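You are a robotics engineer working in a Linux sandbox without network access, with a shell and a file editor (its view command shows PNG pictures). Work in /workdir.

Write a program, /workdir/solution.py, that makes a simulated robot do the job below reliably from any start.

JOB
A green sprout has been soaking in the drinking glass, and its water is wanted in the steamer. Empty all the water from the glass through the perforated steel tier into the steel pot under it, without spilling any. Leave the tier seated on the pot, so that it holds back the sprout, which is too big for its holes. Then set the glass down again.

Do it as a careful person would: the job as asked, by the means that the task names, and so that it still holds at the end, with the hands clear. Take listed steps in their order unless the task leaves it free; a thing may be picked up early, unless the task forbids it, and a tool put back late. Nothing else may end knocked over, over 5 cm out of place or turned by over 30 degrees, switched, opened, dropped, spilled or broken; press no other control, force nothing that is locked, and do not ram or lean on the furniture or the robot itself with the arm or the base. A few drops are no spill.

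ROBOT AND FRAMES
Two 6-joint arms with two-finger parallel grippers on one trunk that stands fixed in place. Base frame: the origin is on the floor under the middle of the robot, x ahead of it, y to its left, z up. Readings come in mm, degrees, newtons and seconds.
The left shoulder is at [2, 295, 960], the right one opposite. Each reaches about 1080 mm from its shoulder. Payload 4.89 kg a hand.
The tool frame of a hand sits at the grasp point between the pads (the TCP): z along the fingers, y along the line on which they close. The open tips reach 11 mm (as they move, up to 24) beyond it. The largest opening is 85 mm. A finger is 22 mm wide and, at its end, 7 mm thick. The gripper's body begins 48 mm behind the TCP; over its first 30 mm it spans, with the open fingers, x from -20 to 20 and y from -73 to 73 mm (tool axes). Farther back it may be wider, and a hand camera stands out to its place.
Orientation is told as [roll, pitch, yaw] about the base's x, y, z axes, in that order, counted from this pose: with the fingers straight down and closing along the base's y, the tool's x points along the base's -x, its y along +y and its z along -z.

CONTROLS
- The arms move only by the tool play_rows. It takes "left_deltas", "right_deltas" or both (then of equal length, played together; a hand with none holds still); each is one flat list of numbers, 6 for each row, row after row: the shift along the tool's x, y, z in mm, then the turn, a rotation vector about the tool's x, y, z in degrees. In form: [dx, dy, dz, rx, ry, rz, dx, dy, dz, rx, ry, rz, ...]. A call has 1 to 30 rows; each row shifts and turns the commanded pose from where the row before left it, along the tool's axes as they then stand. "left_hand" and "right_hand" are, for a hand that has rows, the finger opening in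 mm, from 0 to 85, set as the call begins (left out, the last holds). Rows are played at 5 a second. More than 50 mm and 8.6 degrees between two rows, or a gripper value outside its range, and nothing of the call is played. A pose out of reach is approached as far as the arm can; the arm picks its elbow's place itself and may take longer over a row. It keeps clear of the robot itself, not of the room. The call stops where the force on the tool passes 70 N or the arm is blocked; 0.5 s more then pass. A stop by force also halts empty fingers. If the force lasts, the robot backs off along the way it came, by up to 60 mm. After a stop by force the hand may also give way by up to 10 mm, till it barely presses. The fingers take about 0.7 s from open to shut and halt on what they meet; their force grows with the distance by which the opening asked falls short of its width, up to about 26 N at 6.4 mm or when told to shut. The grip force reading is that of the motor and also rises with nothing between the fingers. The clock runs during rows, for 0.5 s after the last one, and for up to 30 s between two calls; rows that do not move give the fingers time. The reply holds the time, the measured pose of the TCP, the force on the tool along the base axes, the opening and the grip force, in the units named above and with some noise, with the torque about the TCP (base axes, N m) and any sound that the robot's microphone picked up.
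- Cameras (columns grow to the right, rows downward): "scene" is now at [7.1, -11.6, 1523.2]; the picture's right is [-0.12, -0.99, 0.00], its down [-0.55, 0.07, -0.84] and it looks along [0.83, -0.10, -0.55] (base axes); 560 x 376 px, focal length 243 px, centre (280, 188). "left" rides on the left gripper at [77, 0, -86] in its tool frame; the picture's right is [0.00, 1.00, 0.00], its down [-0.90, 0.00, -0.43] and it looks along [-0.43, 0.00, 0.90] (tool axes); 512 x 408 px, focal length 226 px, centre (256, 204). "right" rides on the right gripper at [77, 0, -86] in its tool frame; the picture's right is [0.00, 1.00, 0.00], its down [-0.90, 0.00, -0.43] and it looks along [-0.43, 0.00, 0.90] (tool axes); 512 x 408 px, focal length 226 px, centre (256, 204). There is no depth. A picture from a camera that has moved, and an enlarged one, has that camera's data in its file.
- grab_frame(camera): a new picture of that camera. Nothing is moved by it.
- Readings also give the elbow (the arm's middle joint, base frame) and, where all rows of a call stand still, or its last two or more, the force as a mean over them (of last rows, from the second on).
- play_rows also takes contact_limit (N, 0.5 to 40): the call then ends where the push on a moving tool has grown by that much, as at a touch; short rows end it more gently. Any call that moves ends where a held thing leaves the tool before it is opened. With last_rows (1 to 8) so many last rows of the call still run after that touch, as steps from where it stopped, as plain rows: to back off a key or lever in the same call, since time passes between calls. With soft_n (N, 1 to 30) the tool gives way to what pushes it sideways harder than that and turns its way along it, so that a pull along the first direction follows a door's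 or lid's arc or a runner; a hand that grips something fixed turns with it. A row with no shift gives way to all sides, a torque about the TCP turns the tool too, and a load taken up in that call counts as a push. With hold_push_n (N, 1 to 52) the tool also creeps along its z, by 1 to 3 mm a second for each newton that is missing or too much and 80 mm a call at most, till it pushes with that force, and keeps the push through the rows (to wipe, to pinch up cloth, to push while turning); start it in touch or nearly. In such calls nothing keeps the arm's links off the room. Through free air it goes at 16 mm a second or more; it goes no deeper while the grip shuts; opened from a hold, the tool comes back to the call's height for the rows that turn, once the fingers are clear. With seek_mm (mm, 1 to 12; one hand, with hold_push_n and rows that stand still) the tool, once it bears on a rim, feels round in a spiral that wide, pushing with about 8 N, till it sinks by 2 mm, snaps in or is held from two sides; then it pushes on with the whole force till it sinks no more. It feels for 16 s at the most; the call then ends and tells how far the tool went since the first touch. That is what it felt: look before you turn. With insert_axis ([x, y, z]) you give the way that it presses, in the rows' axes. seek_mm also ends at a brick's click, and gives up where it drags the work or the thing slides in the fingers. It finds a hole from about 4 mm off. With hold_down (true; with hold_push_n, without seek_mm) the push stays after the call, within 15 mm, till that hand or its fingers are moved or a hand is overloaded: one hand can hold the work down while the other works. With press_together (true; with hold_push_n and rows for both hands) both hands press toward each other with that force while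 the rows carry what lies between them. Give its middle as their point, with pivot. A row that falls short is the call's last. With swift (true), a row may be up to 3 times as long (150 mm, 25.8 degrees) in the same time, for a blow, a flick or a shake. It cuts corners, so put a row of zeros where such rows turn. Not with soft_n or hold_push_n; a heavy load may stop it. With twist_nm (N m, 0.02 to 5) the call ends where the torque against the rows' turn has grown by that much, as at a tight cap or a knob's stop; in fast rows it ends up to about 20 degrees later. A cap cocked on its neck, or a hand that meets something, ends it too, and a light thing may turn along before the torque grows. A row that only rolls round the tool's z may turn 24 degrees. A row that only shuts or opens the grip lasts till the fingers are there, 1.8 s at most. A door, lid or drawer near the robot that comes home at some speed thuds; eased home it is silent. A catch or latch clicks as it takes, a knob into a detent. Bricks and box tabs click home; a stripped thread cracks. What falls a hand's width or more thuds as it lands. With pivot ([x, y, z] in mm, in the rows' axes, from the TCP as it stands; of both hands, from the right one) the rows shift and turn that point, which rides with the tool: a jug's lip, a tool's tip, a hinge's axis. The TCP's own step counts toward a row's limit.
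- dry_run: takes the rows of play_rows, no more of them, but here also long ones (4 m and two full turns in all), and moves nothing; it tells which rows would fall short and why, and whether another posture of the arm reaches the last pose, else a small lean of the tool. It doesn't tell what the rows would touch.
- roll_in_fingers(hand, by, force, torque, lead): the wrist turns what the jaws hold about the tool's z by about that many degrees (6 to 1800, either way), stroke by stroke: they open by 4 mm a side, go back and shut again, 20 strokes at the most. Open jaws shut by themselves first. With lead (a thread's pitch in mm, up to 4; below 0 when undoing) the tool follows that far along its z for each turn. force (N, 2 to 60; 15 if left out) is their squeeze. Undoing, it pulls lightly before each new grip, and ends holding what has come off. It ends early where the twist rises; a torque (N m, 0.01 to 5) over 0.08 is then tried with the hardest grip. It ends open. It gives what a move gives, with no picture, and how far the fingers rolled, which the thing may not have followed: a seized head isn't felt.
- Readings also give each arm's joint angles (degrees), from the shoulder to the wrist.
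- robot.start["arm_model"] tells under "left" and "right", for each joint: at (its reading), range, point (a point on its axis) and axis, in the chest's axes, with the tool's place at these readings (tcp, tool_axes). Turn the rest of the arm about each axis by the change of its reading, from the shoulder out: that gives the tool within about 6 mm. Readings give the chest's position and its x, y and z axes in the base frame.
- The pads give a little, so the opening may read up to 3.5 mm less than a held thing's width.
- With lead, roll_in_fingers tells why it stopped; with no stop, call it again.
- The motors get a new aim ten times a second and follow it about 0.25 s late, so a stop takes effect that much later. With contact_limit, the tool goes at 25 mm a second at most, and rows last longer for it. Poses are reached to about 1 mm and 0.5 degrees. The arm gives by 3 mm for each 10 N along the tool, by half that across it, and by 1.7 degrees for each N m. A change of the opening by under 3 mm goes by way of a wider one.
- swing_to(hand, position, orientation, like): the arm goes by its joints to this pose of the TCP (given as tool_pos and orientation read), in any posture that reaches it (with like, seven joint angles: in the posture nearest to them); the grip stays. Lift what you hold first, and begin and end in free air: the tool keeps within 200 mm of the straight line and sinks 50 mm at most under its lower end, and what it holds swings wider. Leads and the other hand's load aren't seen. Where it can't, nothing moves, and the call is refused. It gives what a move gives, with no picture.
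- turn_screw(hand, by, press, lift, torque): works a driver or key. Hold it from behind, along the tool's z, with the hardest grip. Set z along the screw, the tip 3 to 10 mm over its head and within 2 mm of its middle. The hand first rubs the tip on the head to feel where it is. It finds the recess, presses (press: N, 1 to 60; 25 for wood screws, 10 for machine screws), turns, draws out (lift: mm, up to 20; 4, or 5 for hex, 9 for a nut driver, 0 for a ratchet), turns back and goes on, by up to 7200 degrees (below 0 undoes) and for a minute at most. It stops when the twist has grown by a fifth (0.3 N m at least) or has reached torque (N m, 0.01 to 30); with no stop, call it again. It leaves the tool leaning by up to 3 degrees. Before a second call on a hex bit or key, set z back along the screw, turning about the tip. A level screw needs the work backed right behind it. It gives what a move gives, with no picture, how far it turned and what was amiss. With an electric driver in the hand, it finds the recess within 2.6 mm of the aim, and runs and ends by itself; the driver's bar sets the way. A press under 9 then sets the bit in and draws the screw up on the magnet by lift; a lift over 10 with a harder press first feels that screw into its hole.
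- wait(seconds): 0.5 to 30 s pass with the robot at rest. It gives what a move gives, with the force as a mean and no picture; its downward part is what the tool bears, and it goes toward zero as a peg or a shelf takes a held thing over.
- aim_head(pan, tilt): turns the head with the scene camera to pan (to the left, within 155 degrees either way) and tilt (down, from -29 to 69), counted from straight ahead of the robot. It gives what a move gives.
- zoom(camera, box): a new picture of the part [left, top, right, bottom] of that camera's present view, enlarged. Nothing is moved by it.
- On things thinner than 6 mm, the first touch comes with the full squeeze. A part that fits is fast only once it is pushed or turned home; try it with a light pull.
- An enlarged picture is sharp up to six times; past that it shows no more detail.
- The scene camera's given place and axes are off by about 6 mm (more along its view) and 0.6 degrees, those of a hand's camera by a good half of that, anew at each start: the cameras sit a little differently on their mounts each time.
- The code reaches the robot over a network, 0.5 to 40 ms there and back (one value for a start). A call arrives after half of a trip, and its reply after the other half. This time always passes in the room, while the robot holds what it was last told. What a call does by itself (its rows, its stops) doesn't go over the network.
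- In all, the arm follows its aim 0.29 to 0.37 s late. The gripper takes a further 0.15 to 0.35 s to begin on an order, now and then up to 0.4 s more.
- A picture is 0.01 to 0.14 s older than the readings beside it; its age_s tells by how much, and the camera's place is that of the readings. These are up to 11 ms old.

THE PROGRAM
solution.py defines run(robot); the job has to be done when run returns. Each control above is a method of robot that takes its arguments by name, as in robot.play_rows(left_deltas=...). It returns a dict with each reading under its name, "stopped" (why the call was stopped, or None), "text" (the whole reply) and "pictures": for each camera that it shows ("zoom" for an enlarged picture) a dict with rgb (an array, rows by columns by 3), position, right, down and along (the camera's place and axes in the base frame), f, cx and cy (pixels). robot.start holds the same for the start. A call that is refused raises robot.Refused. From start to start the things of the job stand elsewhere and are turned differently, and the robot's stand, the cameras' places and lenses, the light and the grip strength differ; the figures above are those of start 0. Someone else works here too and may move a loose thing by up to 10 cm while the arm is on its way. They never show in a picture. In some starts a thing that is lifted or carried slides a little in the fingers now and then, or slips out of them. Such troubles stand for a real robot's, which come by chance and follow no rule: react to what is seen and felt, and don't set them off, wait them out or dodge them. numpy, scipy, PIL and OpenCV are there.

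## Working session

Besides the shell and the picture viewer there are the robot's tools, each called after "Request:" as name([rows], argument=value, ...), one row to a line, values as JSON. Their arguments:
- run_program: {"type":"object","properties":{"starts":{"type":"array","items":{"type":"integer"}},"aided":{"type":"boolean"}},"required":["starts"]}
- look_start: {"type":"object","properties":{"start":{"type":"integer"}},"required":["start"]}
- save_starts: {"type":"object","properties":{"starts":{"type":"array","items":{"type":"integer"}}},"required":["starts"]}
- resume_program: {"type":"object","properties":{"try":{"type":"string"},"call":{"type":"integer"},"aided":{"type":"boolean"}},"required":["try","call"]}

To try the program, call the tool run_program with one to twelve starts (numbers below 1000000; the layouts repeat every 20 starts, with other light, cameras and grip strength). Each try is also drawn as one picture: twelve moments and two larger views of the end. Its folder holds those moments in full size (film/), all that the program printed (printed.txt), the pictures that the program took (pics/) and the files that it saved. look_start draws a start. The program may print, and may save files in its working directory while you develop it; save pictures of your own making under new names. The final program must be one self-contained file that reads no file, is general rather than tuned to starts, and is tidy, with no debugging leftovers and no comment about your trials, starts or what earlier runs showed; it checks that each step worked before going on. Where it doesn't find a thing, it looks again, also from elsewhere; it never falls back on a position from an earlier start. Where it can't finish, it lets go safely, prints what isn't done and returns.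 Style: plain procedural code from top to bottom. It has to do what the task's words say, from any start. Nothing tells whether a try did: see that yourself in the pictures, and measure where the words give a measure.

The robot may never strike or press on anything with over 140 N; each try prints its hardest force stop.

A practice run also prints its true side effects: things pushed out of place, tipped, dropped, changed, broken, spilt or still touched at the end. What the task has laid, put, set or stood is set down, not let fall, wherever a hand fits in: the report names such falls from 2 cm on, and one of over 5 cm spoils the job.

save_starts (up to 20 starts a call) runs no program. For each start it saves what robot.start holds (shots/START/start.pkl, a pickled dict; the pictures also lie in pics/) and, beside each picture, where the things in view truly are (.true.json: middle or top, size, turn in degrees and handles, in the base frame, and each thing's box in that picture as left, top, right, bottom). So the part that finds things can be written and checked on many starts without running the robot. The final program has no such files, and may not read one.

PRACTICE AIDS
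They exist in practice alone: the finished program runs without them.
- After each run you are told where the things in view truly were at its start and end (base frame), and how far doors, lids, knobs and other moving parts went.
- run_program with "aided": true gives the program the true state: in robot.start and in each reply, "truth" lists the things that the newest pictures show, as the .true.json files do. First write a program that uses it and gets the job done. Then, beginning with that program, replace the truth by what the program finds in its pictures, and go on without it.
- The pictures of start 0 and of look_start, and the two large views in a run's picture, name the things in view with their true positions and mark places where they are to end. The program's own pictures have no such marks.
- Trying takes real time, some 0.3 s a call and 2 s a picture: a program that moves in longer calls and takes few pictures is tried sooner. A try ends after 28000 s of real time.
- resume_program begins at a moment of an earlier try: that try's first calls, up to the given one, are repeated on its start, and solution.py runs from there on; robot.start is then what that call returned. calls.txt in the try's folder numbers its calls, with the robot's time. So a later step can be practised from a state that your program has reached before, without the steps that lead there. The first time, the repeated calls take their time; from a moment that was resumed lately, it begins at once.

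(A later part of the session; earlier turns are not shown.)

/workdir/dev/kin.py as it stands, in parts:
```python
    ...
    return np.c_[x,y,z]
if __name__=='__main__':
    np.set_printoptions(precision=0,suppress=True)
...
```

View /workdir/dev/top.png

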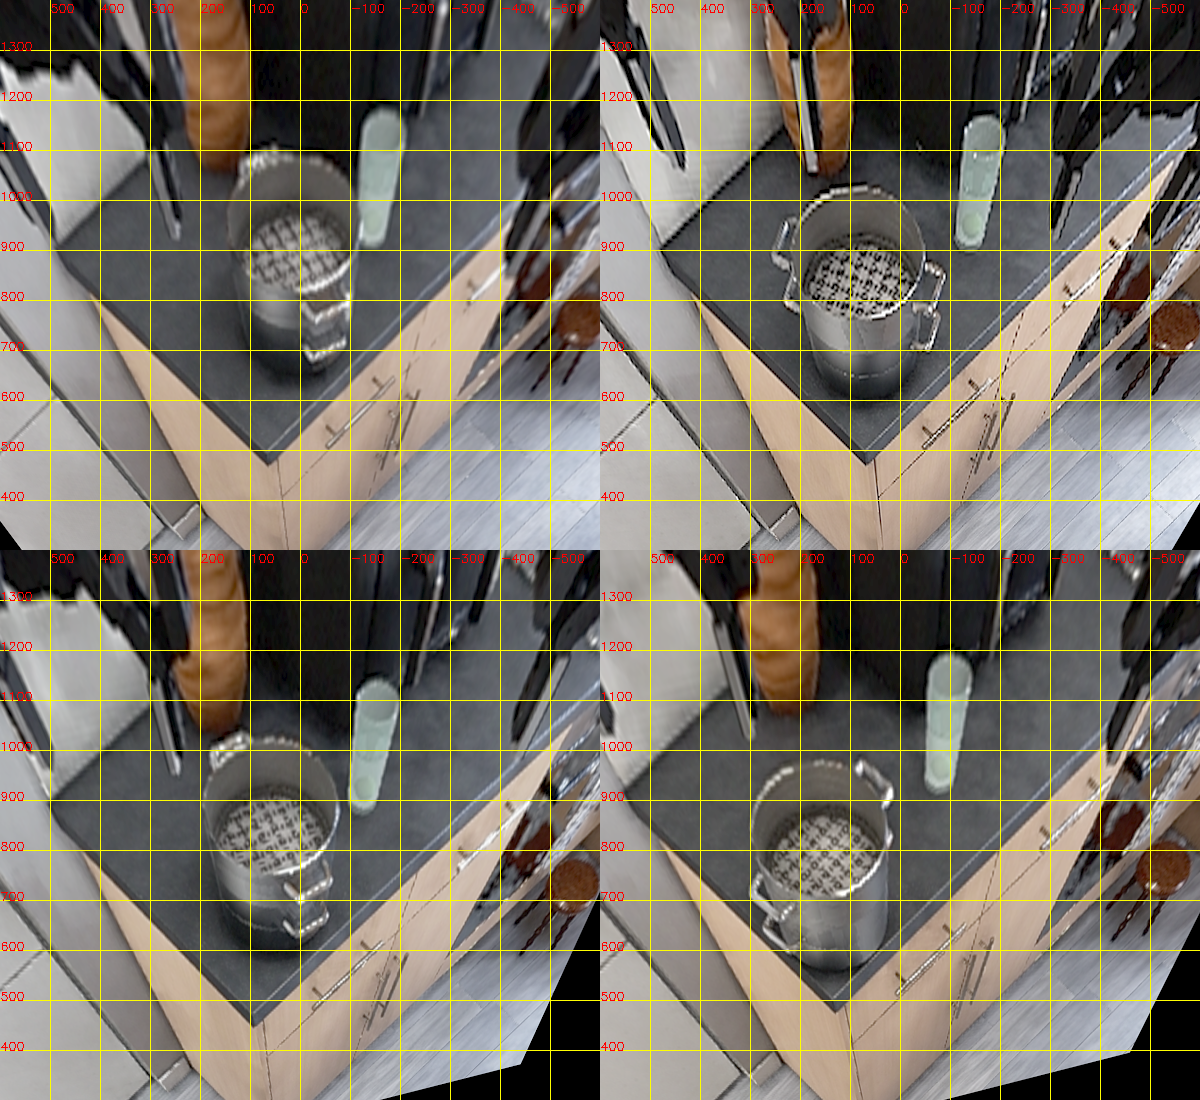

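```bash
cd /workdir; cat > dev/common.py <<'E'
import numpy as np, cv2, pickle
from scipy.spatial.transform import Rotation as Rot
R0=np.diag([-1.,1,-1])
def ori2R(o): return Rot.from_euler('xyz',o,degrees=True).as_matrix()@R0
def R2ori(R): return Rot.from_matrix(R@R0.T).as_euler('xyz',degrees=True)
def side(az,down=0):
    a,d=np.radians([az,down])
    z=np.array([np.cos(a)*np.cos(d),np.sin(a)*np.cos(d),-np.sin(d)])
    y=np.array([np.sin(a),-np.cos(a),0]);x=np.cross(y,z)
    return np.c_[x,y,z]
def proj(p,P):
    P=np.asarray(P,float)-p['position'];d=P@p['along']
    return np.stack([p['cx']+p['f']*(P@p['right'])/d,p['cy']+p['f']*(P@p['down'])/d],-1)
def pose(r,h): return np.array(r[h+'_tool_pos']),ori2R(r[h+'_orientation'])
def rows_to(p,R,p1,R1,mm=30,deg=6):
    w=Rot.from_matrix(R.T@R1).as_rotvec()
    n=int(max(1,np.ceil(np.linalg.norm(p1-p)/mm),np.ceil(np.degrees(np.linalg.norm(w))/deg)))
    out=[]
    for i in range(n):
        Ri=R@Rot.from_rotvec(w*i/n).as_matrix()
        out.append(list(Ri.T@(p1-p)/n)+list(np.degrees(w)/n))
    return out
def go(robot,r,h,p1,R1,mm=30,deg=6,**k):
    rows=rows_to(*pose(r,h),np.array(p1,float),R1,mm,deg)
    for i in range(0,len(rows),30):
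        r=robot.play_rows(**{h+'_deltas':[float(x) for row in rows[i:i+30] for x in row]},**k)
        if r['stopped']: print('STOP',r['stopped']);break
    return r
def zoom_at(robot,cam,p,P,half):
    u,v=proj(p,P);h=half*p['f']/((np.asarray(P)-p['position'])@p['along'])
    H,W=p['rgb'].shape[:2]
    return robot.zoom(camera=cam,box=[int(max(0,u-h)),int(max(0,v-h)),int(min(W,u+h)),int(min(H,v+h))])
def thing(r,name):
    t=r['truth']
    if isinstance(t,dict): t=t.get('things',t)
    for x in t:
        if x['name']==name: return x
E
cat dev/common.py > solution.py; cat >> solution.py <<'E'
def run(robot):
    r=robot.start
    print(r['truth'])
    g=np.array(thing(r,'glass')['centre']);s=np.array(thing(r,'lower steamer tier')['centre'])
    p=r['pictures']['scene']
    z=zoom_at(robot,'scene',p,g,110);print(z.keys(),{k:(v if k!='rgb' else v.shape) for k,v in z['pictures']['zoom'].items()},z['text'])
    zoom_at(robot,'scene',p,s,200)
    r=go(robot,r,'left',[350,400,1280],R0)
    print(r['text'],r['pictures'].keys())
    r=go(robot,r,'right',[400,-400,1280],R0)
    try:
        r=robot.swing_to(hand='right',position=[600,-400,1200],orientation=list(R2ori(side(20,20))),like=[-17,-7,0,98,-23,-56,-14])
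        print(r['text'])
    except robot.Refused as e:
        print('refused',e);return
    robot.grab_frame(camera='right')
    robot.grab_frame(camera='scene')
    R=side(35,10)
    r=go(robot,r,'right',g-R[:,2]*200+[0,0,80],R)
    print(r['text'])
    zoom_at(robot,'right',r['pictures']['right'],g,100)
    r=go(robot,r,'right',g-R[:,2]*100,R)
    print(r['text'])
    zoom_at(robot,'right',r['pictures']['right'],g,100)
E
```

```text
(no output)
```

Request:
run_program(starts=[0], aided=true)

```text
start 0: the program crashed; ended at 10 s after 8 calls; force stops 0; side effects: none; picture: runs/002_start0/film.png
truly, at the start (base frame, mm): glass middle [940.0, -148.0, 965.0], turned -135.0 degrees; steamer pot middle [750.0, 2.0, 955.0], turned -155.0 degrees; lower steamer tier middle [750.0, 2.0, 1019.0], turned -155.0 degrees
truly, at the end (base frame, mm): glass middle [940.0, -148.0, 965.0], turned -135.0 degrees; steamer pot middle [750.0, 2.0, 955.0], turned -155.0 degrees; lower steamer tier middle [750.0, 2.0, 1019.0], turned -155.0 degrees; left fryer dial middle [1098.0, -170.0, 1138.0], turned to 0.0 degrees (shut 0.0, open 210.0); pan drawer middle [844.0, 8.0, 768.0], slid to 0.0 (shut 0.0, open 390.0); left fryer drawer middle [1175.0, -142.0, 998.0], slid to 0.0 (shut 0.0, open 210.0)
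truly, parts that move: left fryer dial turns from 0 (shut) to 210 (open) degrees: 0 at the start, 0 to 0 on the way, 0 at the end; pan drawer slides from 0 (shut) to 390 (open) mm: 0 at the start, 0 to 0 on the way, 0 at the end; left fryer drawer slides from 0 (shut) to 210 (open) mm: 0 at the start, 0 to 0 on the way, 0 at the end
: [-24.4, -26.9, 0.0, 89.3, 62.3, 89.8, -24.4]
left_elbow: [-110.3, 332.6, 1337.9]
right_tool_pos: [328.1, -207.3, 1306.7]
right_orientation: [0.0, 0.0, 0.0]
right_force: [-0.2, -0.8, -0.3]
right_wrist_torque: [0.01, -0.01, 0.02]
right_opening: 85.3
right_grasp_force: 0.3
right_joint angles: [15.4, -18.0, 0.0, 79.9, 62.0, 90.0, 15.4]
right_elbow: [-66.9, -444.8, 1362.9]
left joints allow a turn about the tool's z of: [150.0, -200.0]
chest position: [-0.0, -0.0, 960.0]
chest axes: [[1.0, 0.0, 0.0], [0.0, 1.0, 0.0], [0.0, 0.0, 1.0]]
head pan, tilt: [-7.2, 33.3] dict_keys([])
clock: 8.0
left_tool_pos: [348.3, 402.7, 1278.5]
left_orientation: [0.0, 0.0, 0.0]
left_force: [0.2, -1.4, -0.9]
left_wrist_torque: [0.0, 0.01, -0.01]
left_opening: 85.3
left_grasp_force: 0.1
left_joint angles: [-24.2, -26.8, 0.0, 89.3, 62.5, 90.0, -24.2]
left_elbow: [-111.1, 335.3, 1337.0]
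right_tool_pos: [600.0, -399.8, 1200.1]
right_orientation: [0.6, 69.9, -159.5]
right_force: [0.4, 0.1, -0.1]
right_wrist_torque: [0.01, -0.02, 0.0]
right_opening: 85.3
right_grasp_force: 0.0
right_joint angles: [-33.8, -4.9, 0.0, 97.1, -29.5, -40.8, -25.3]
right_elbow: [35.7, -395.0, 1384.5]
chest position: [-0.0, -0.0, 960.0]
chest axes: [[1.0, 0.0, 0.0], [0.0, 1.0, 0.0], [0.0, 0.0, 1.0]]
head pan, tilt: [-7.2, 33.3]
clock: 10.4
left_tool_pos: [348.3, 402.8, 1278.5]
left_orientation: [0.0, 0.0, 0.0]
left_force: [-0.7, 0.1, 0.1]
left_wrist_torque: [-0.01, 0.02, 0.01]
left_opening: 85.3
left_grasp_force: 0.1
left_joint angles: [-24.2, -26.8, 0.0, 89.3, 62.5, 90.0, -24.2]
left_elbow: [-111.1, 335.3, 1337.0]
right_tool_pos: [779.4, -260.8, 1081.4]
right_orientation: [-0.4, 80.1, -145.4]
right_force: [0.9, 1.4, -0.2]
right_wrist_torque: [0.03, 0.0, -0.01]
right_opening: 85.3
right_grasp_force: 0.0
right_joint angles: [-12.4, 22.6, 0.0, 87.2, 5.3, -43.6, -10.5]
right_elbow: [221.7, -448.3, 1352.3]
right joints allow a turn about the tool's z of: [180.0, -160.0]
chest position: [-0.0, 0.1, 960.0]
chest axes: [[1.0, 0.0001, 0.0], [-0.0001, 1.0, -0.0001], [0.0, 0.0001, 1.0]]
head pan, tilt: [-7.2, 33.3]
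Traceback (most recent call last):
  File "solution.py", line 58, in run
    zoom_at(robot,'right',r['pictures']['right'],g,100)
                          ~~~~~~~~~~~~~^^^^^^^^^
KeyError: 'right'
```

```bash
cd /workdir; ls -R runs/002_start0; cat runs/002_start0/calls.txt; head -30 runs/002_start0/printed.txt | cut -c1-1500
```

```text
runs/002_start0:
calls.txt
film
film.png
pics
printed.txt
solution.py

runs/002_start0/film:
00_0s.png
01_0s.png
02_8s.png
03_8s.png
04_8s.png
05_8s.png
06_8s.png
07_8s.png
08_8s.png
09_8s.png
10_10s.png
11_10s.png

runs/002_start0/pics:
000_left.json
000_left.png
000_right.json
000_right.png
000_scene.json
000_scene.png
001_zoom.json
001_zoom.png
002_zoom.json
002_zoom.png
007_right.json
007_right.png
008_scene.json
008_scene.png
1 0.1 s zoom
2 0.1 s zoom
3 2.5 s play_rows
4 4.6 s play_rows
5 8.0 s swing_to
6 8.0 s grab_frame
7 8.0 s grab_frame
8 10.4 s play_rows
[{'name': 'glass', 'centre': [940.0, -148.0, 965.0], 'size': [70.0, 67.0, 110.0], 'yaw': -135.0, 'tilt': 0, 'foot_top_z': [910.0, 1020.0]}, {'name': 'steamer pot', 'centre': [750.0, 2.0, 955.0], 'size': [287.0, 200.0, 90.0], 'yaw': -155.0, 'tilt': 0, 'foot_top_z': [910.0, 1000.0]}, {'name': 'lower steamer tier', 'centre': [750.0, 2.0, 1019.0], 'size': [287.0, 205.0, 56.0], 'yaw': -155.0, 'tilt': 0, 'foot_top_z': [991.0, 1047.0]}]
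dict_keys(['stopped', 'text', '7.83 times; it has an f, cx and cy of its own', 'truth', 'pictures']) {'position': array([   7.1,  -11.6, 1523.2]), 'right': array([-0.1246, -0.9922,  0.    ]), 'down': array([-0.5454,  0.0685, -0.8353]), 'along': array([ 0.8288, -0.1041, -0.5497]), 'f': 1903.6, 'cx': 252.6, 'cy': 282.0, 'age_s': 0.043, 'rgb': (376, 560, 3)} 7.83 times; it has an f, cx and cy of its own
clock: 2.5
left_tool_pos: [347.9, 402.4, 1278.8]
left_orientation: [-0.2, -0.1, 0.0]
left_force: [-0.7, 0.7, -0.7]
left_wrist_torque: [-0.03, -0.02, 0.01]
left_opening: 85.3
left_grasp_force: 0.0
left_joint angles: [-24.4, -26.9, 0.0, 89.3, 62.3, 89.8, -24.4]
left_elbow: [-110.3, 332.6, 1337.9]
right_tool_pos: [328.1, -207.3, 1306.7]
right_orientation: [0.0, 0.0, 0.0]
right_force: [-0.2, -0.8, -0.3]
right_wrist_torque: [0.01, -0.01, 0.02]
right_opening: 85.3
right_grasp_force: 0.3
right_joint angles: [15.4, -18.0, 0.0, 79.9, 62.0, 90.0, 15.4]
right_elbow: [-66.9, -444.8, 1362.9]
left joints allow a turn about the tool's z of: [150.0, -200.0]
chest position: [-0.0, -0.0, 960.0]
chest axes: [[1.0, 0.0, 0.0], [0.0, 1.0, 0.0], [0.0, 0.0, 1.0]]
head pan, tilt: [-7.2, 33.3] dict_keys([])
clock: 8.0
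left_tool_pos: [348.3, 402.7, 1278.5]
left_orientation: [0.0, 0.0, 0.0]
left_force: [0.2, -1.4, -0.9]
left_wrist_torque: [0.0, 0.01, -0.01]
left_opening: 85.3
left_grasp_force: 0.1
```

View /workdir/runs/002_start0/film.png

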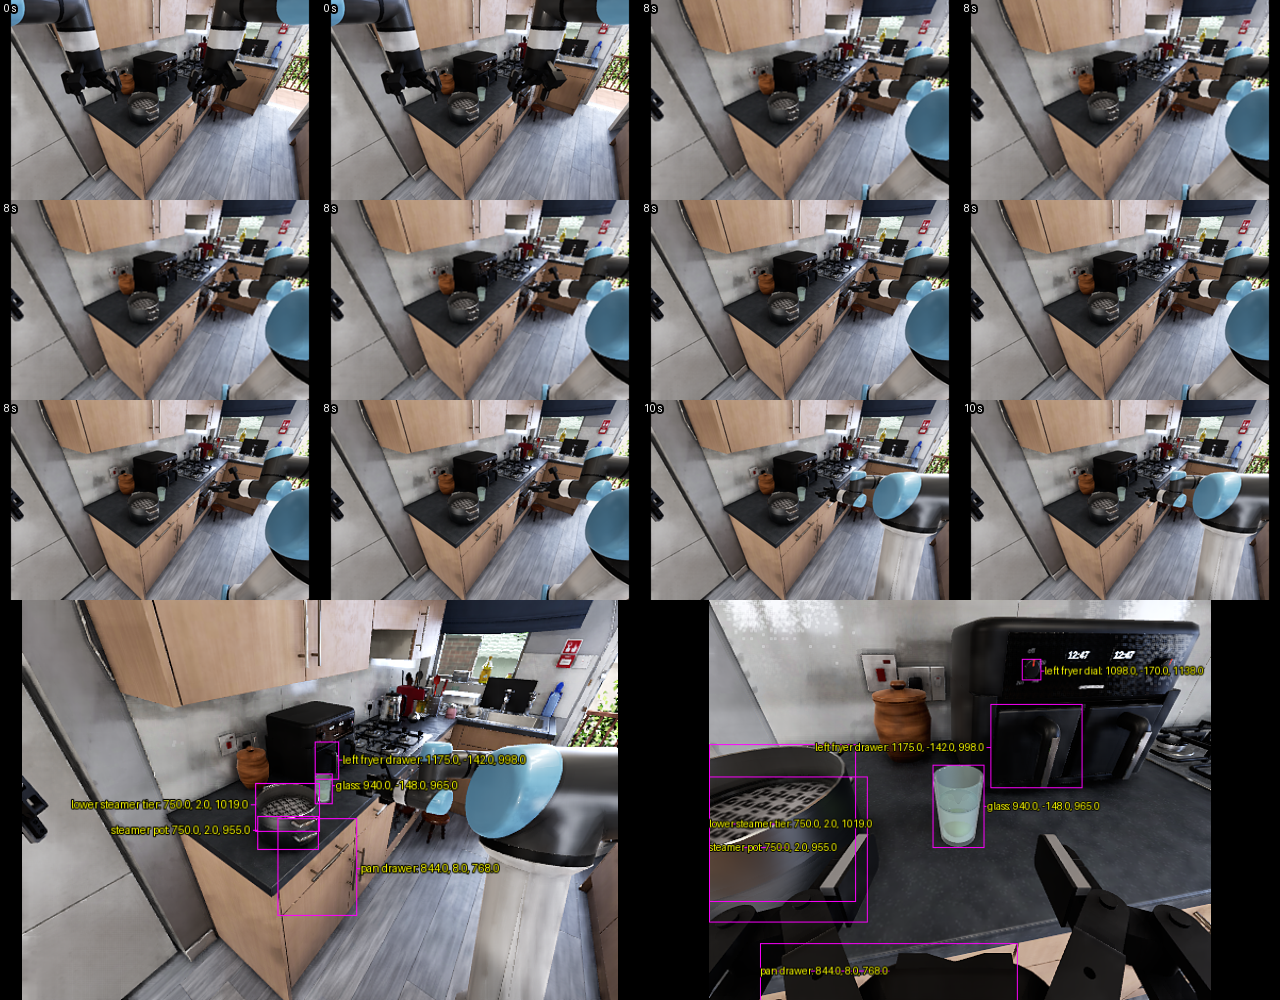

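```bash
cd /workdir; python3 -c "
import cv2,numpy as np
d='runs/002_start0/pics/'
a=[cv2.imread(d+n) for n in ['001_zoom.png','002_zoom.png','007_right.png','008_scene.png']]
a=[cv2.copyMakeBorder(x,0,408-x.shape[0],0,560-x.shape[1],0) for x in a]
cv2.imwrite('dev/v.png',cv2.resize(np.vstack([np.hstack(a[:2]),np.hstack(a[2:])]),None,fx=1.4,fy=1.4,interpolation=cv2.INTER_CUBIC))"
```

```text
(no output)
```

View /workdir/dev/v.png

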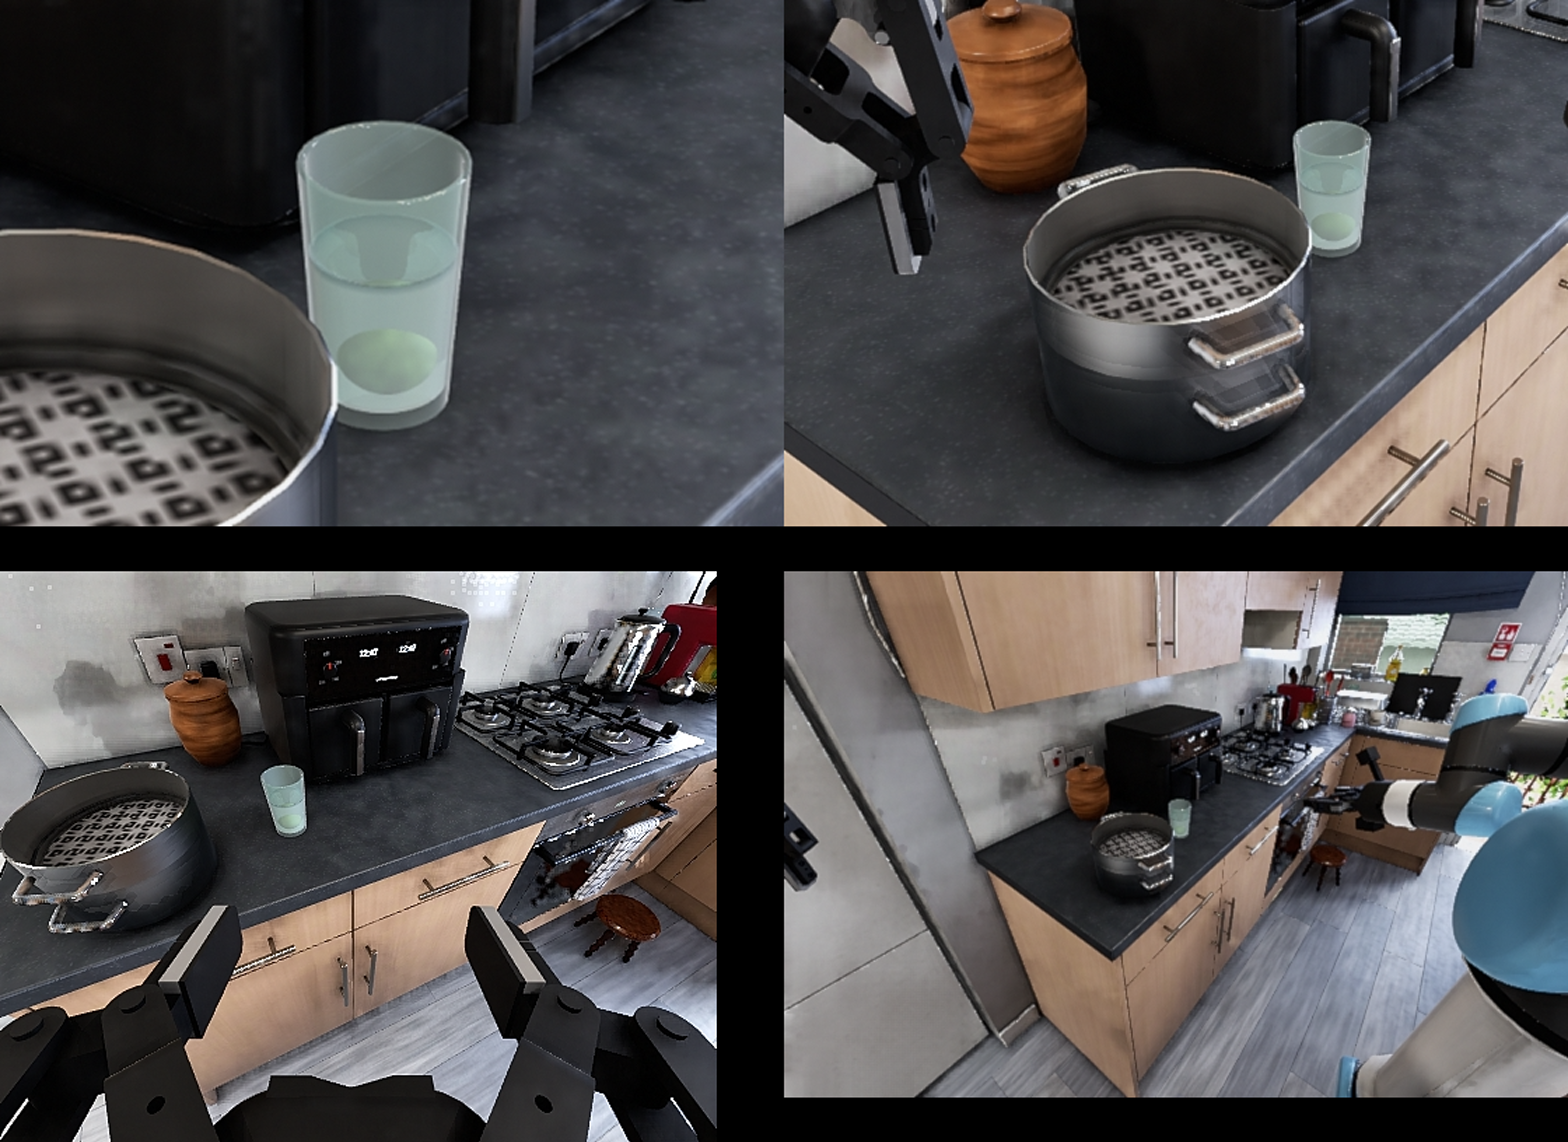

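```bash
cd /workdir; cat dev/common.py > solution.py; cat >> solution.py <<'E'
UP=np.array([0,0,1.])
def follow(robot,r,h,poses,**k):
    p,R=pose(r,h);rows=[]
    for p1,R1 in poses:
        rows+=rows_to(p,R,p1,R1,45,8);p,R=p1,R1
    for i in range(0,len(rows),30):
        r=robot.play_rows(**{h+'_deltas':[float(x) for row in rows[i:i+30] for x in row]},**k)
        if r['stopped']: print('STOP',r['stopped']);break
    return r
LOG=[]
def show(robot,tag,r,cams=()):
    t=r
    for c in cams:
        t=robot.grab_frame(camera=c)
        LOG.append((tag,c,t['pictures'][c],t['truth'],{k:v for k,v in r.items() if k not in('pictures',)}))
    g=thing(t,'glass');s=thing(t,'lower steamer tier')
    extra=[l for l in r['text'].split('\n') if not l.startswith(('left_','right_','chest','head','clock','right joints','left joints'))]
    print(tag,r['clock'],r['right_tool_pos'],'F',r['right_force'],'T',r['right_wrist_torque'],'op',r['right_opening'],r['right_grasp_force'],'| g',g and (g['centre'],g['tilt']),'s',s and s['centre'],extra)
    return t
def run(robot):
    try: job(robot)
    finally: pickle.dump(LOG,open('log.pkl','wb'))
def job(robot):
    r=robot.start
    r=go(robot,r,'left',[350,400,1280],R0)
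    r=go(robot,r,'right',[400,-400,1280],R0)
    r=robot.swing_to(hand='right',position=[600,-400,1200],orientation=list(R2ori(side(20,20))),like=[-17,-7,0,98,-23,-56,-14])
    t=show(robot,'survey',r,['scene','right'])
    g=np.array(thing(t,'glass')['centre'])
    R=side(35,10)
    r=go(robot,r,'right',g-R[:,2]*200+[0,0,80],R)
    t=show(robot,'near',r,['right']);g=np.array(thing(t,'glass')['centre'])
    r=go(robot,r,'right',g+[0,0,5]-R[:,2]*90,R)
    t=show(robot,'pre',r,['right']);g=np.array(thing(t,'glass')['centre'])
    r=go(robot,r,'right',g+[0,0,5]-R[:,2]*80,R)
    r=go(robot,r,'right',g+[0,0,5],R,mm=12)
    r=robot.wait(seconds=1)
    show(robot,'at',r,['right'])
    r=robot.play_rows(right_deltas=[0]*6*5,right_hand=0)
    show(robot,'shut',r,['right'])
    p0,Rg=pose(r,'right')
    foot=g-[0,0,55]
    r=go(robot,r,'right',p0+[0,0,25],R,mm=8)
    r=robot.wait(seconds=1)
    show(robot,'lift',r,['right'])
    r=go(robot,r,'right',p0+[0,0,170],R,mm=20)
    t=show(robot,'high',r,['right','scene'])
    s=np.array(thing(t,'lower steamer tier')['centre']);rim=s+[0,0,28]
    d=np.array([-np.sin(np.radians(35)),np.cos(np.radians(35)),0]);a=np.cross(UP,d)
    lip=foot+UP*110+d*35
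    pts=np.array([foot+d*27,foot-d*27,lip]+[p0+R@np.array([x,y,z]) for x in(-20,20) for y in(-73,73) for z in(-48,-78)])
    def at(th):
        Q=Rot.from_rotvec(a*np.radians(th)).as_matrix()
        low=((pts-lip)@Q.T)[:,2].min()
        L=rim-d*25+UP*(18-low)
        return L+Q@(p0-lip),Q@R
    r=go(robot,r,'right',at(0)[0]+[0,0,12],R,mm=20)
    show(robot,'over',r,['right','scene'])
    for a0,a1,st in((0,40,4),(40,60,2),(60,80,2),(80,100,2),(100,120,2)):
        r=follow(robot,r,'right',[at(th) for th in range(a0+st,a1+1,st)]+[at(a1)]*3)
        t=show(robot,'pour%d'%a1,r,['right','scene'])
        zoom_at(robot,'scene',t['pictures']['scene'],rim+[0,0,30],180)
    r=robot.wait(seconds=3)
    show(robot,'held',r,['right'])
    r=follow(robot,r,'right',[at(th) for th in range(115,-1,-5)])
    r=go(robot,r,'right',p0+[0,0,170],R,mm=25)
    r=go(robot,r,'right',p0+[0,0,20],R,mm=25)
    r=robot.wait(seconds=1)
    show(robot,'low',r,['right'])
    r=go(robot,r,'right',p0+[0,0,-10],R,mm=2,contact_limit=3)
    show(robot,'down',r,['right'])
    r=robot.play_rows(right_deltas=[0]*6*5,right_hand=85)
    show(robot,'open',r,['right'])
    r=go(robot,r,'right',p0-R[:,2]*130,R,mm=20)
    show(robot,'back',r,['right'])
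    r=go(robot,r,'right',p0-R[:,2]*200+[0,0,200],side(45,30),mm=30)
    t=show(robot,'end',r,['right','scene'])
    zoom_at(robot,'scene',t['pictures']['scene'],rim+[0,0,-30],180)
E
```

```text
(no output)
```

Request:
run_program(starts=[0], aided=true)

```text
start 0: the program ran to its end; ended at 68 s after 61 calls; force stops 0; side effects: none; picture: runs/003_start0/film.png
truly, at the start (base frame, mm): glass middle [940.0, -148.0, 965.0], turned -135.0 degrees; steamer pot middle [750.0, 2.0, 955.0], turned -155.0 degrees; lower steamer tier middle [750.0, 2.0, 1019.0], turned -155.0 degrees
truly, at the end (base frame, mm): glass middle [942.0, -149.0, 965.0], turned -136.0 degrees; steamer pot middle [750.0, 2.0, 955.0], turned -155.0 degrees; lower steamer tier middle [750.0, 2.0, 1019.0], turned -155.0 degrees; left fryer dial middle [1098.0, -170.0, 1138.0], turned to 0.0 degrees (shut 0.0, open 210.0); sprout middle [707.0, 43.0, 1010.0], turned -110.0 degrees
truly, parts that move: left fryer dial turns from 0 (shut) to 210 (open) degrees: 0 at the start, 0 to 0 on the way, 0 at the end; pan drawer slides from 0 (shut) to 390 (open) mm: 0 at the start, 0 to 0 on the way, 0 at the end; left fryer drawer slides from 0 (shut) to 210 (open) mm: 0 at the start, 0 to 0 on the way, 0 at the end; baking drawer slides from 0 (shut) to 390 (open) mm: 0 at the start, 0 to 0 on the way, 0 at the end; right fryer drawer slides from 0 (shut) to 210 (open) mm: 0 at the start, 0 to 0 on the way, 0 at the end; right fryer dial turns from 0 (shut) to 210 (open) degrees: 0 at the start, 0 to 0 on the way, 0 at the end; twin fryer wall switch turns from -9 (shut) to 9 (open) degrees: 9 at the start, 9 to 9 on the way, 9 at the end; red cooker switch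 turns from -9 (shut) to 9 (open) degrees: 9 at the start, 9 to 9 on the way, 9 at the end
[-0.6, -0.6, -0.2] T [0.01, -0.01, -0.01] op 64.1 25.8 | g ([941.0, -149.0, 965.0], 0) s [750.0, 2.0, 1019.0] []
lift 21.7 [940.6, -149.0, 994.0] F [-0.2, -0.2, -2.9] T [0.02, 0.02, -0.01] op 64.1 24.9 | g ([941.0, -149.0, 989.0], 1) s [750.0, 2.0, 1019.0] []
high 24.0 [939.5, -148.2, 1139.0] F [0.4, -0.6, -2.9] T [-0.01, -0.05, 0.0] op 64.1 26.1 | g ([940.0, -148.0, 1134.0], 0) s [750.0, 2.0, 1019.0] []
over 26.7 [786.1, -48.3, 1136.2] F [-0.7, 0.0, -3.3] T [0.0, 0.0, 0.02] op 64.1 25.7 | g ([786.0, -48.0, 1132.0], 0) s [750.0, 2.0, 1019.0] []
pour40 30.0 [798.0, -68.3, 1129.5] F [1.0, 0.4, -3.1] T [0.02, 0.01, 0.02] op 64.1 25.8 | g ([800.0, -70.0, 1126.0], 40) s [750.0, 2.0, 1019.0] []
pour60 33.2 [800.8, -68.6, 1134.3] F [0.1, 0.0, -2.6] T [0.0, 0.02, -0.03] op 64.1 25.8 | g ([803.0, -72.0, 1132.0], 60) s [750.0, 2.0, 1019.0] []
pour80 36.5 [795.4, -63.8, 1139.3] F [0.4, 0.2, -2.4] T [0.03, 0.04, -0.01] op 64.1 25.4 | g ([798.0, -67.0, 1139.0], 80) s [750.0, 2.0, 1019.0] []
pour100 39.8 [790.2, -54.7, 1142.2] F [-0.1, -0.3, -2.4] T [0.02, 0.05, 0.01] op 64.1 25.3 | g ([793.0, -58.0, 1143.0], 100) s [750.0, 2.0, 1019.0] ['heard: thud']
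pour120 43.1 [778.2, -39.3, 1144.8] F [-0.4, -0.8, -2.4] T [0.0, 0.0, 0.03] op 64.1 24.9 | g ([781.0, -43.0, 1147.0], 119) s [750.0, 2.0, 1019.0] []
held 46.7 [778.2, -39.3, 1144.8] F [0.4, -0.3, -2.8] T [0.02, 0.01, -0.05] op 64.1 25.1 | g ([781.0, -43.0, 1147.0], 119) s [750.0, 2.0, 1019.0] []
low 58.0 [940.0, -149.4, 989.2] F [-0.5, 0.2, -1.8] T [0.0, 0.0, 0.04] op 64.1 25.8 | g ([940.0, -149.0, 985.0], 0) s [750.0, 2.0, 1019.0] []
STOP stopped in row 12 (right hand): the force on the tool changed by as much as was asked; the commanded pose now lies on the row's line, as far along as the tool got
down 61.0 [941.7, -149.3, 969.9] F [0.3, -0.1, 0.9] T [0.0, -0.09, 0.04] op 64.1 25.0 | g ([942.0, -149.0, 965.0], 0) s [750.0, 2.0, 1019.0] ["stopped in row 12 (right hand): the force on the tool changed by as much as was asked; the commanded pose now lies on the row's line, as far along as the tool got"]
open 63.3 [941.7, -149.3, 969.9] F [0.2, 0.3, 0.8] T [0.01, 0.02, 0.01] op 85.4 0.0 | g ([942.0, -149.0, 965.0], 0) s [750.0, 2.0, 1019.0] []
back 65.3 [834.6, -222.7, 990.9] F [0.1, -0.2, 0.4] T [-0.01, 0.03, 0.0] op 85.4 0.0 | g ([942.0, -149.0, 965.0], 0) s [750.0, 2.0, 1019.0] []
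end 67.6 [779.0, -262.8, 1204.8] F [0.9, 0.3, -0.2] T [0.0, 0.02, -0.01] op 85.4 0.0 | g ([942.0, -149.0, 965.0], 0) s [750.0, 2.0, 1019.0] []
```

View /workdir/runs/003_start0/film.png

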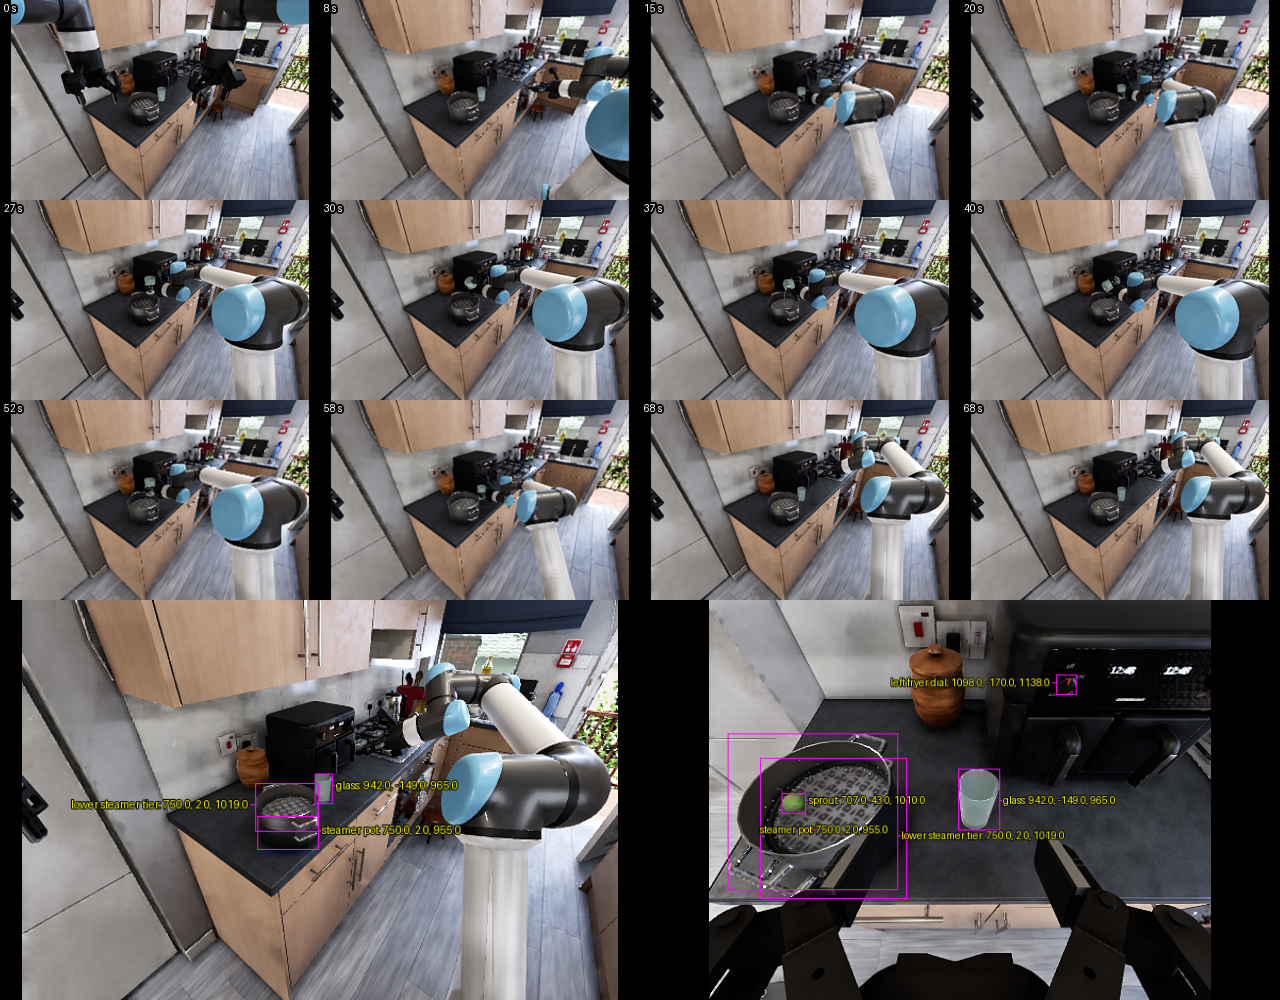

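```bash
cd /workdir; ls runs/003_start0 runs/003_start0/pics | grep -v json | tr '\n' ' '; head -5 runs/003_start0/printed.txt
cat > dev/sheet.py <<'E'
import sys,cv2,numpy as np,glob,os
def sheet(files,out,cols=4,w=420):
    ims=[]
    for f in files:
        im=cv2.imread(f) if isinstance(f,str) else f
        h=int(w*.8)
        s=min(w/im.shape[1],h/im.shape[0]);im=cv2.resize(im,None,fx=s,fy=s,interpolation=cv2.INTER_AREA)[:h,:w]
        im=cv2.copyMakeBorder(im,0,h-im.shape[0],0,w-im.shape[1],0)
        if isinstance(f,str): cv2.putText(im,'/'.join(f.split('/')[-3::2]),(2,12),0,.4,(0,255,255))
        ims.append(im)
    while len(ims)%cols: ims.append(np.zeros_like(ims[0]))
    cv2.imwrite(out,np.vstack([np.hstack(ims[i:i+cols]) for i in range(0,len(ims),cols)]))
if __name__=='__main__':
    sheet(sys.argv[3:],'dev/v.png',int(sys.argv[1]),int(sys.argv[2]))
E
python3 dev/sheet.py 5 380 runs/003_start0/pics/*right.png
```

```text
runs/003_start0: calls.txt film film.png log.pkl pics printed.txt solution.py  runs/003_start0/pics: 000_left.png 000_right.png 000_scene.png 005_scene.png 006_right.png 008_right.png 010_right.png 015_right.png 017_right.png 021_right.png 023_right.png 024_scene.png 026_right.png 027_scene.png 029_right.png 030_scene.png 031_zoom.png 033_right.png 034_scene.png 035_zoom.png 037_right.png 038_scene.png 039_zoom.png 041_right.png 042_scene.png 043_zoom.png 045_right.png 046_scene.png 047_zoom.png 049_right.png 056_right.png 058_right.png 061_right.png 063_right.png 065_right.png 066_scene.png 067_zoom.png survey 8.0 [600.1, -399.7, 1199.9] F [0.4, 0.1, -0.1] T [0.01, -0.02, 0.0] op 85.3 0.0 | g ([940.0, -148.0, 965.0], 0) s [750.0, 2.0, 1019.0] []
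near 10.4 [778.8, -260.9, 1081.4] F [0.9, 1.4, -0.3] T [0.03, -0.01, -0.01] op 85.3 0.0 | g ([940.0, -148.0, 965.0], 0) s [750.0, 2.0, 1019.0] []
pre 12.1 [866.4, -198.3, 984.5] F [-0.5, -0.7, 0.0] T [0.01, -0.03, -0.02] op 85.3 0.0 | g ([940.0, -148.0, 965.0], 0) s [750.0, 2.0, 1019.0] []
at 16.5 [940.6, -148.1, 969.6] F [1.9, 0.1, -0.1] T [-0.02, 0.0, 0.01] op 85.3 0.2 | g ([940.0, -148.0, 965.0], 0) s [750.0, 2.0, 1019.0] []
shut 18.8 [940.6, -149.0, 969.6] F [-0.6, -0.6, -0.2] T [0.01, -0.01, -0.01] op 64.1 25.8 | g ([941.0, -149.0, 965.0], 0) s [750.0, 2.0, 1019.0] []
```

View /workdir/dev/v.png

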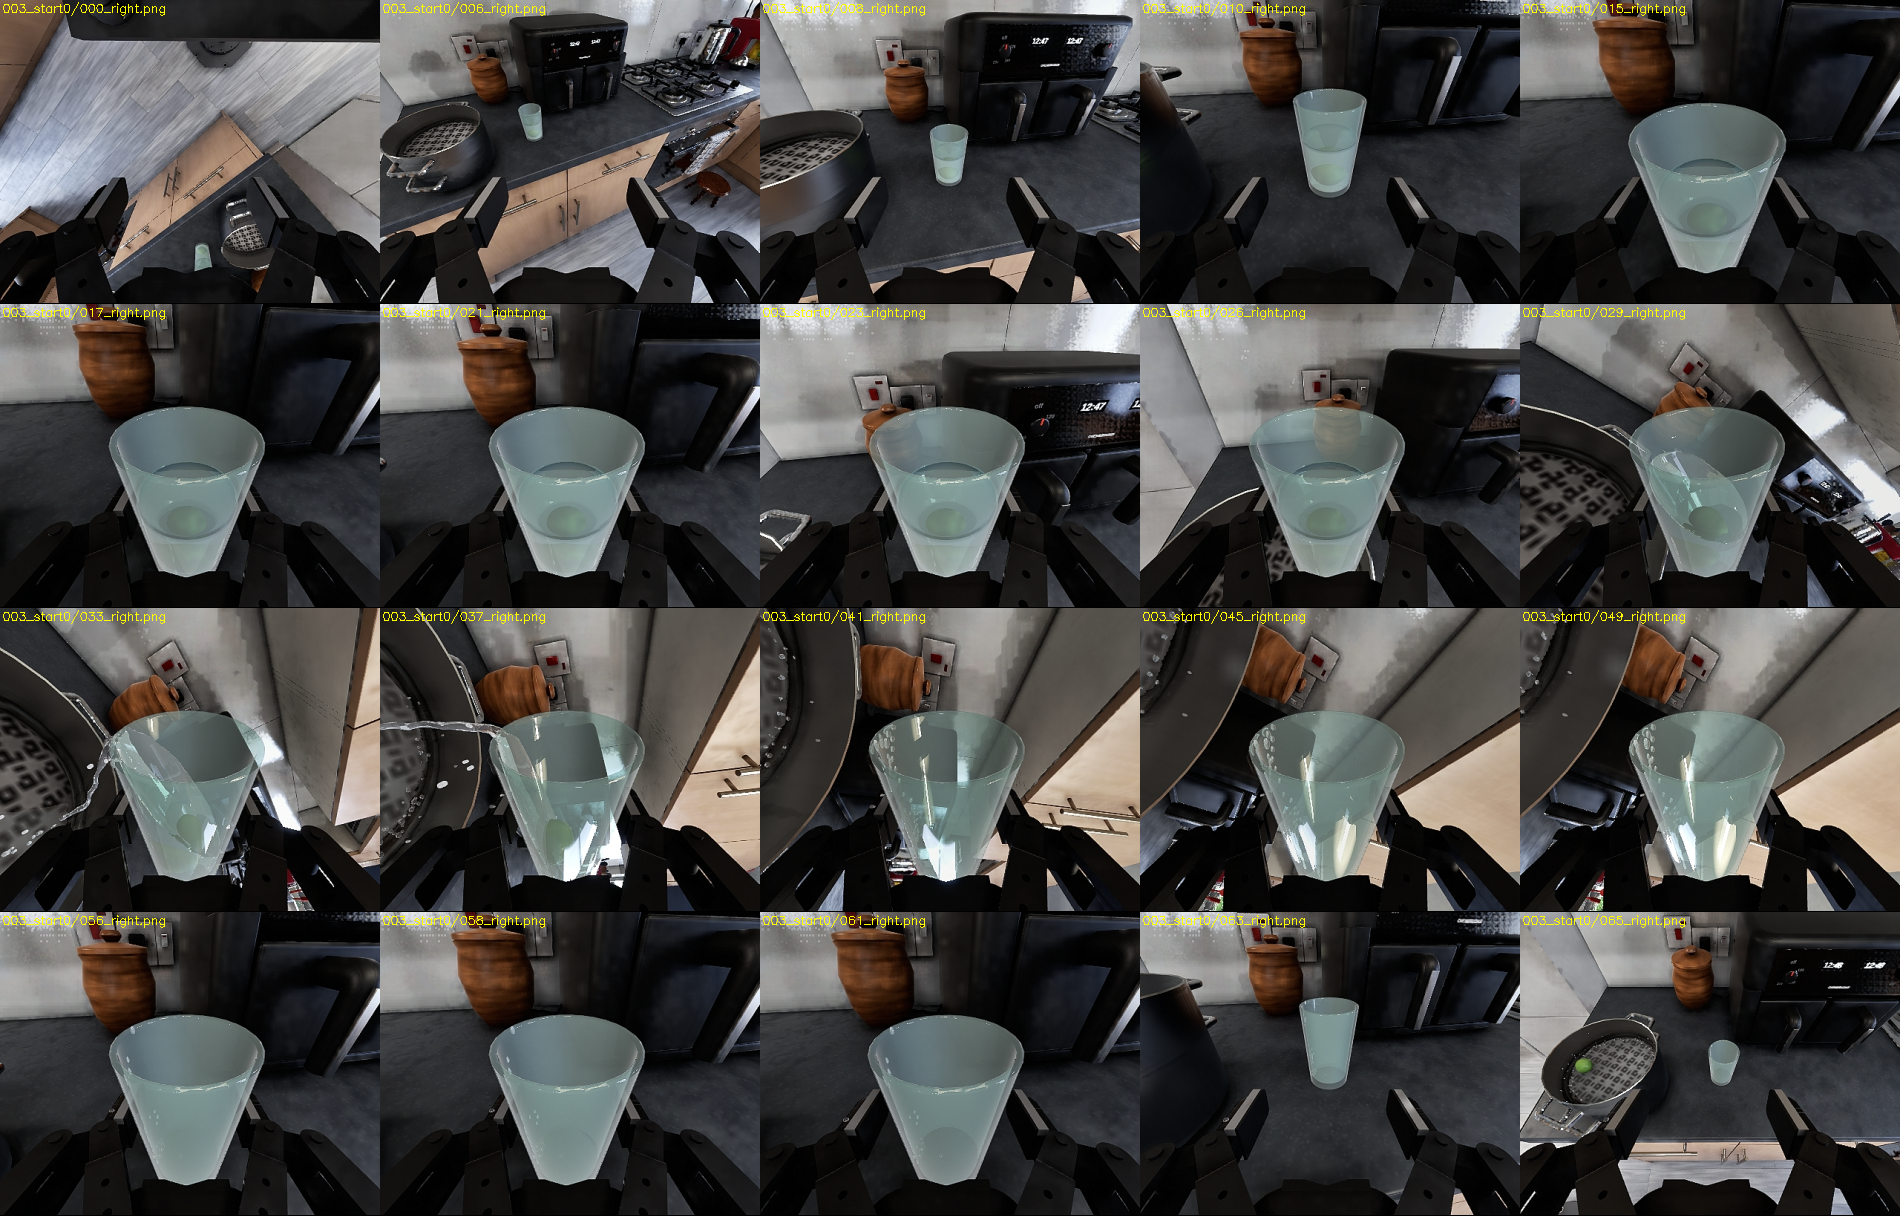

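```bash
cd /workdir; python3 dev/sheet.py 3 600 runs/003_start0/pics/*zoom.png runs/003_start0/pics/03[37]_right.png runs/003_start0/pics/065_right.png; cat runs/003_start0/calls.txt | tr '\n' ';'
```

```text
1 2.5 s play_rows;2 4.6 s play_rows;3 8.0 s swing_to;4 8.0 s grab_frame;5 8.0 s grab_frame;6 10.4 s play_rows;7 10.4 s grab_frame;8 12.1 s play_rows;9 12.1 s grab_frame;10 12.9 s play_rows;11 15.0 s play_rows;12 16.5 s wait;13 16.5 s grab_frame;14 18.8 s play_rows;15 18.8 s grab_frame;16 20.2 s play_rows;17 21.7 s wait;18 21.7 s grab_frame;19 24.0 s play_rows;20 24.0 s grab_frame;21 24.0 s grab_frame;22 26.7 s play_rows;23 26.7 s grab_frame;24 26.7 s grab_frame;25 30.0 s play_rows;26 30.0 s grab_frame;27 30.0 s grab_frame;28 30.0 s zoom;29 33.2 s play_rows;30 33.2 s grab_frame;31 33.3 s grab_frame;32 33.3 s zoom;33 36.5 s play_rows;34 36.5 s grab_frame;35 36.6 s grab_frame;36 36.6 s zoom;37 39.8 s play_rows;38 39.8 s grab_frame;39 39.9 s grab_frame;40 39.9 s zoom;41 43.1 s play_rows;42 43.1 s grab_frame;43 43.2 s grab_frame;44 43.2 s zoom;45 46.7 s wait;46 46.7 s grab_frame;47 52.2 s play_rows;48 54.4 s play_rows;49 56.5 s play_rows;50 58.0 s wait;51 58.0 s grab_frame;52 61.0 s play_rows;53 61.0 s grab_frame;54 63.3 s play_rows;55 63.3 s grab_frame;56 65.3 s play_rows;57 65.3 s grab_frame;58 67.6 s play_rows;59 67.6 s grab_frame;60 67.6 s grab_frame;61 67.6 s zoom;
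```

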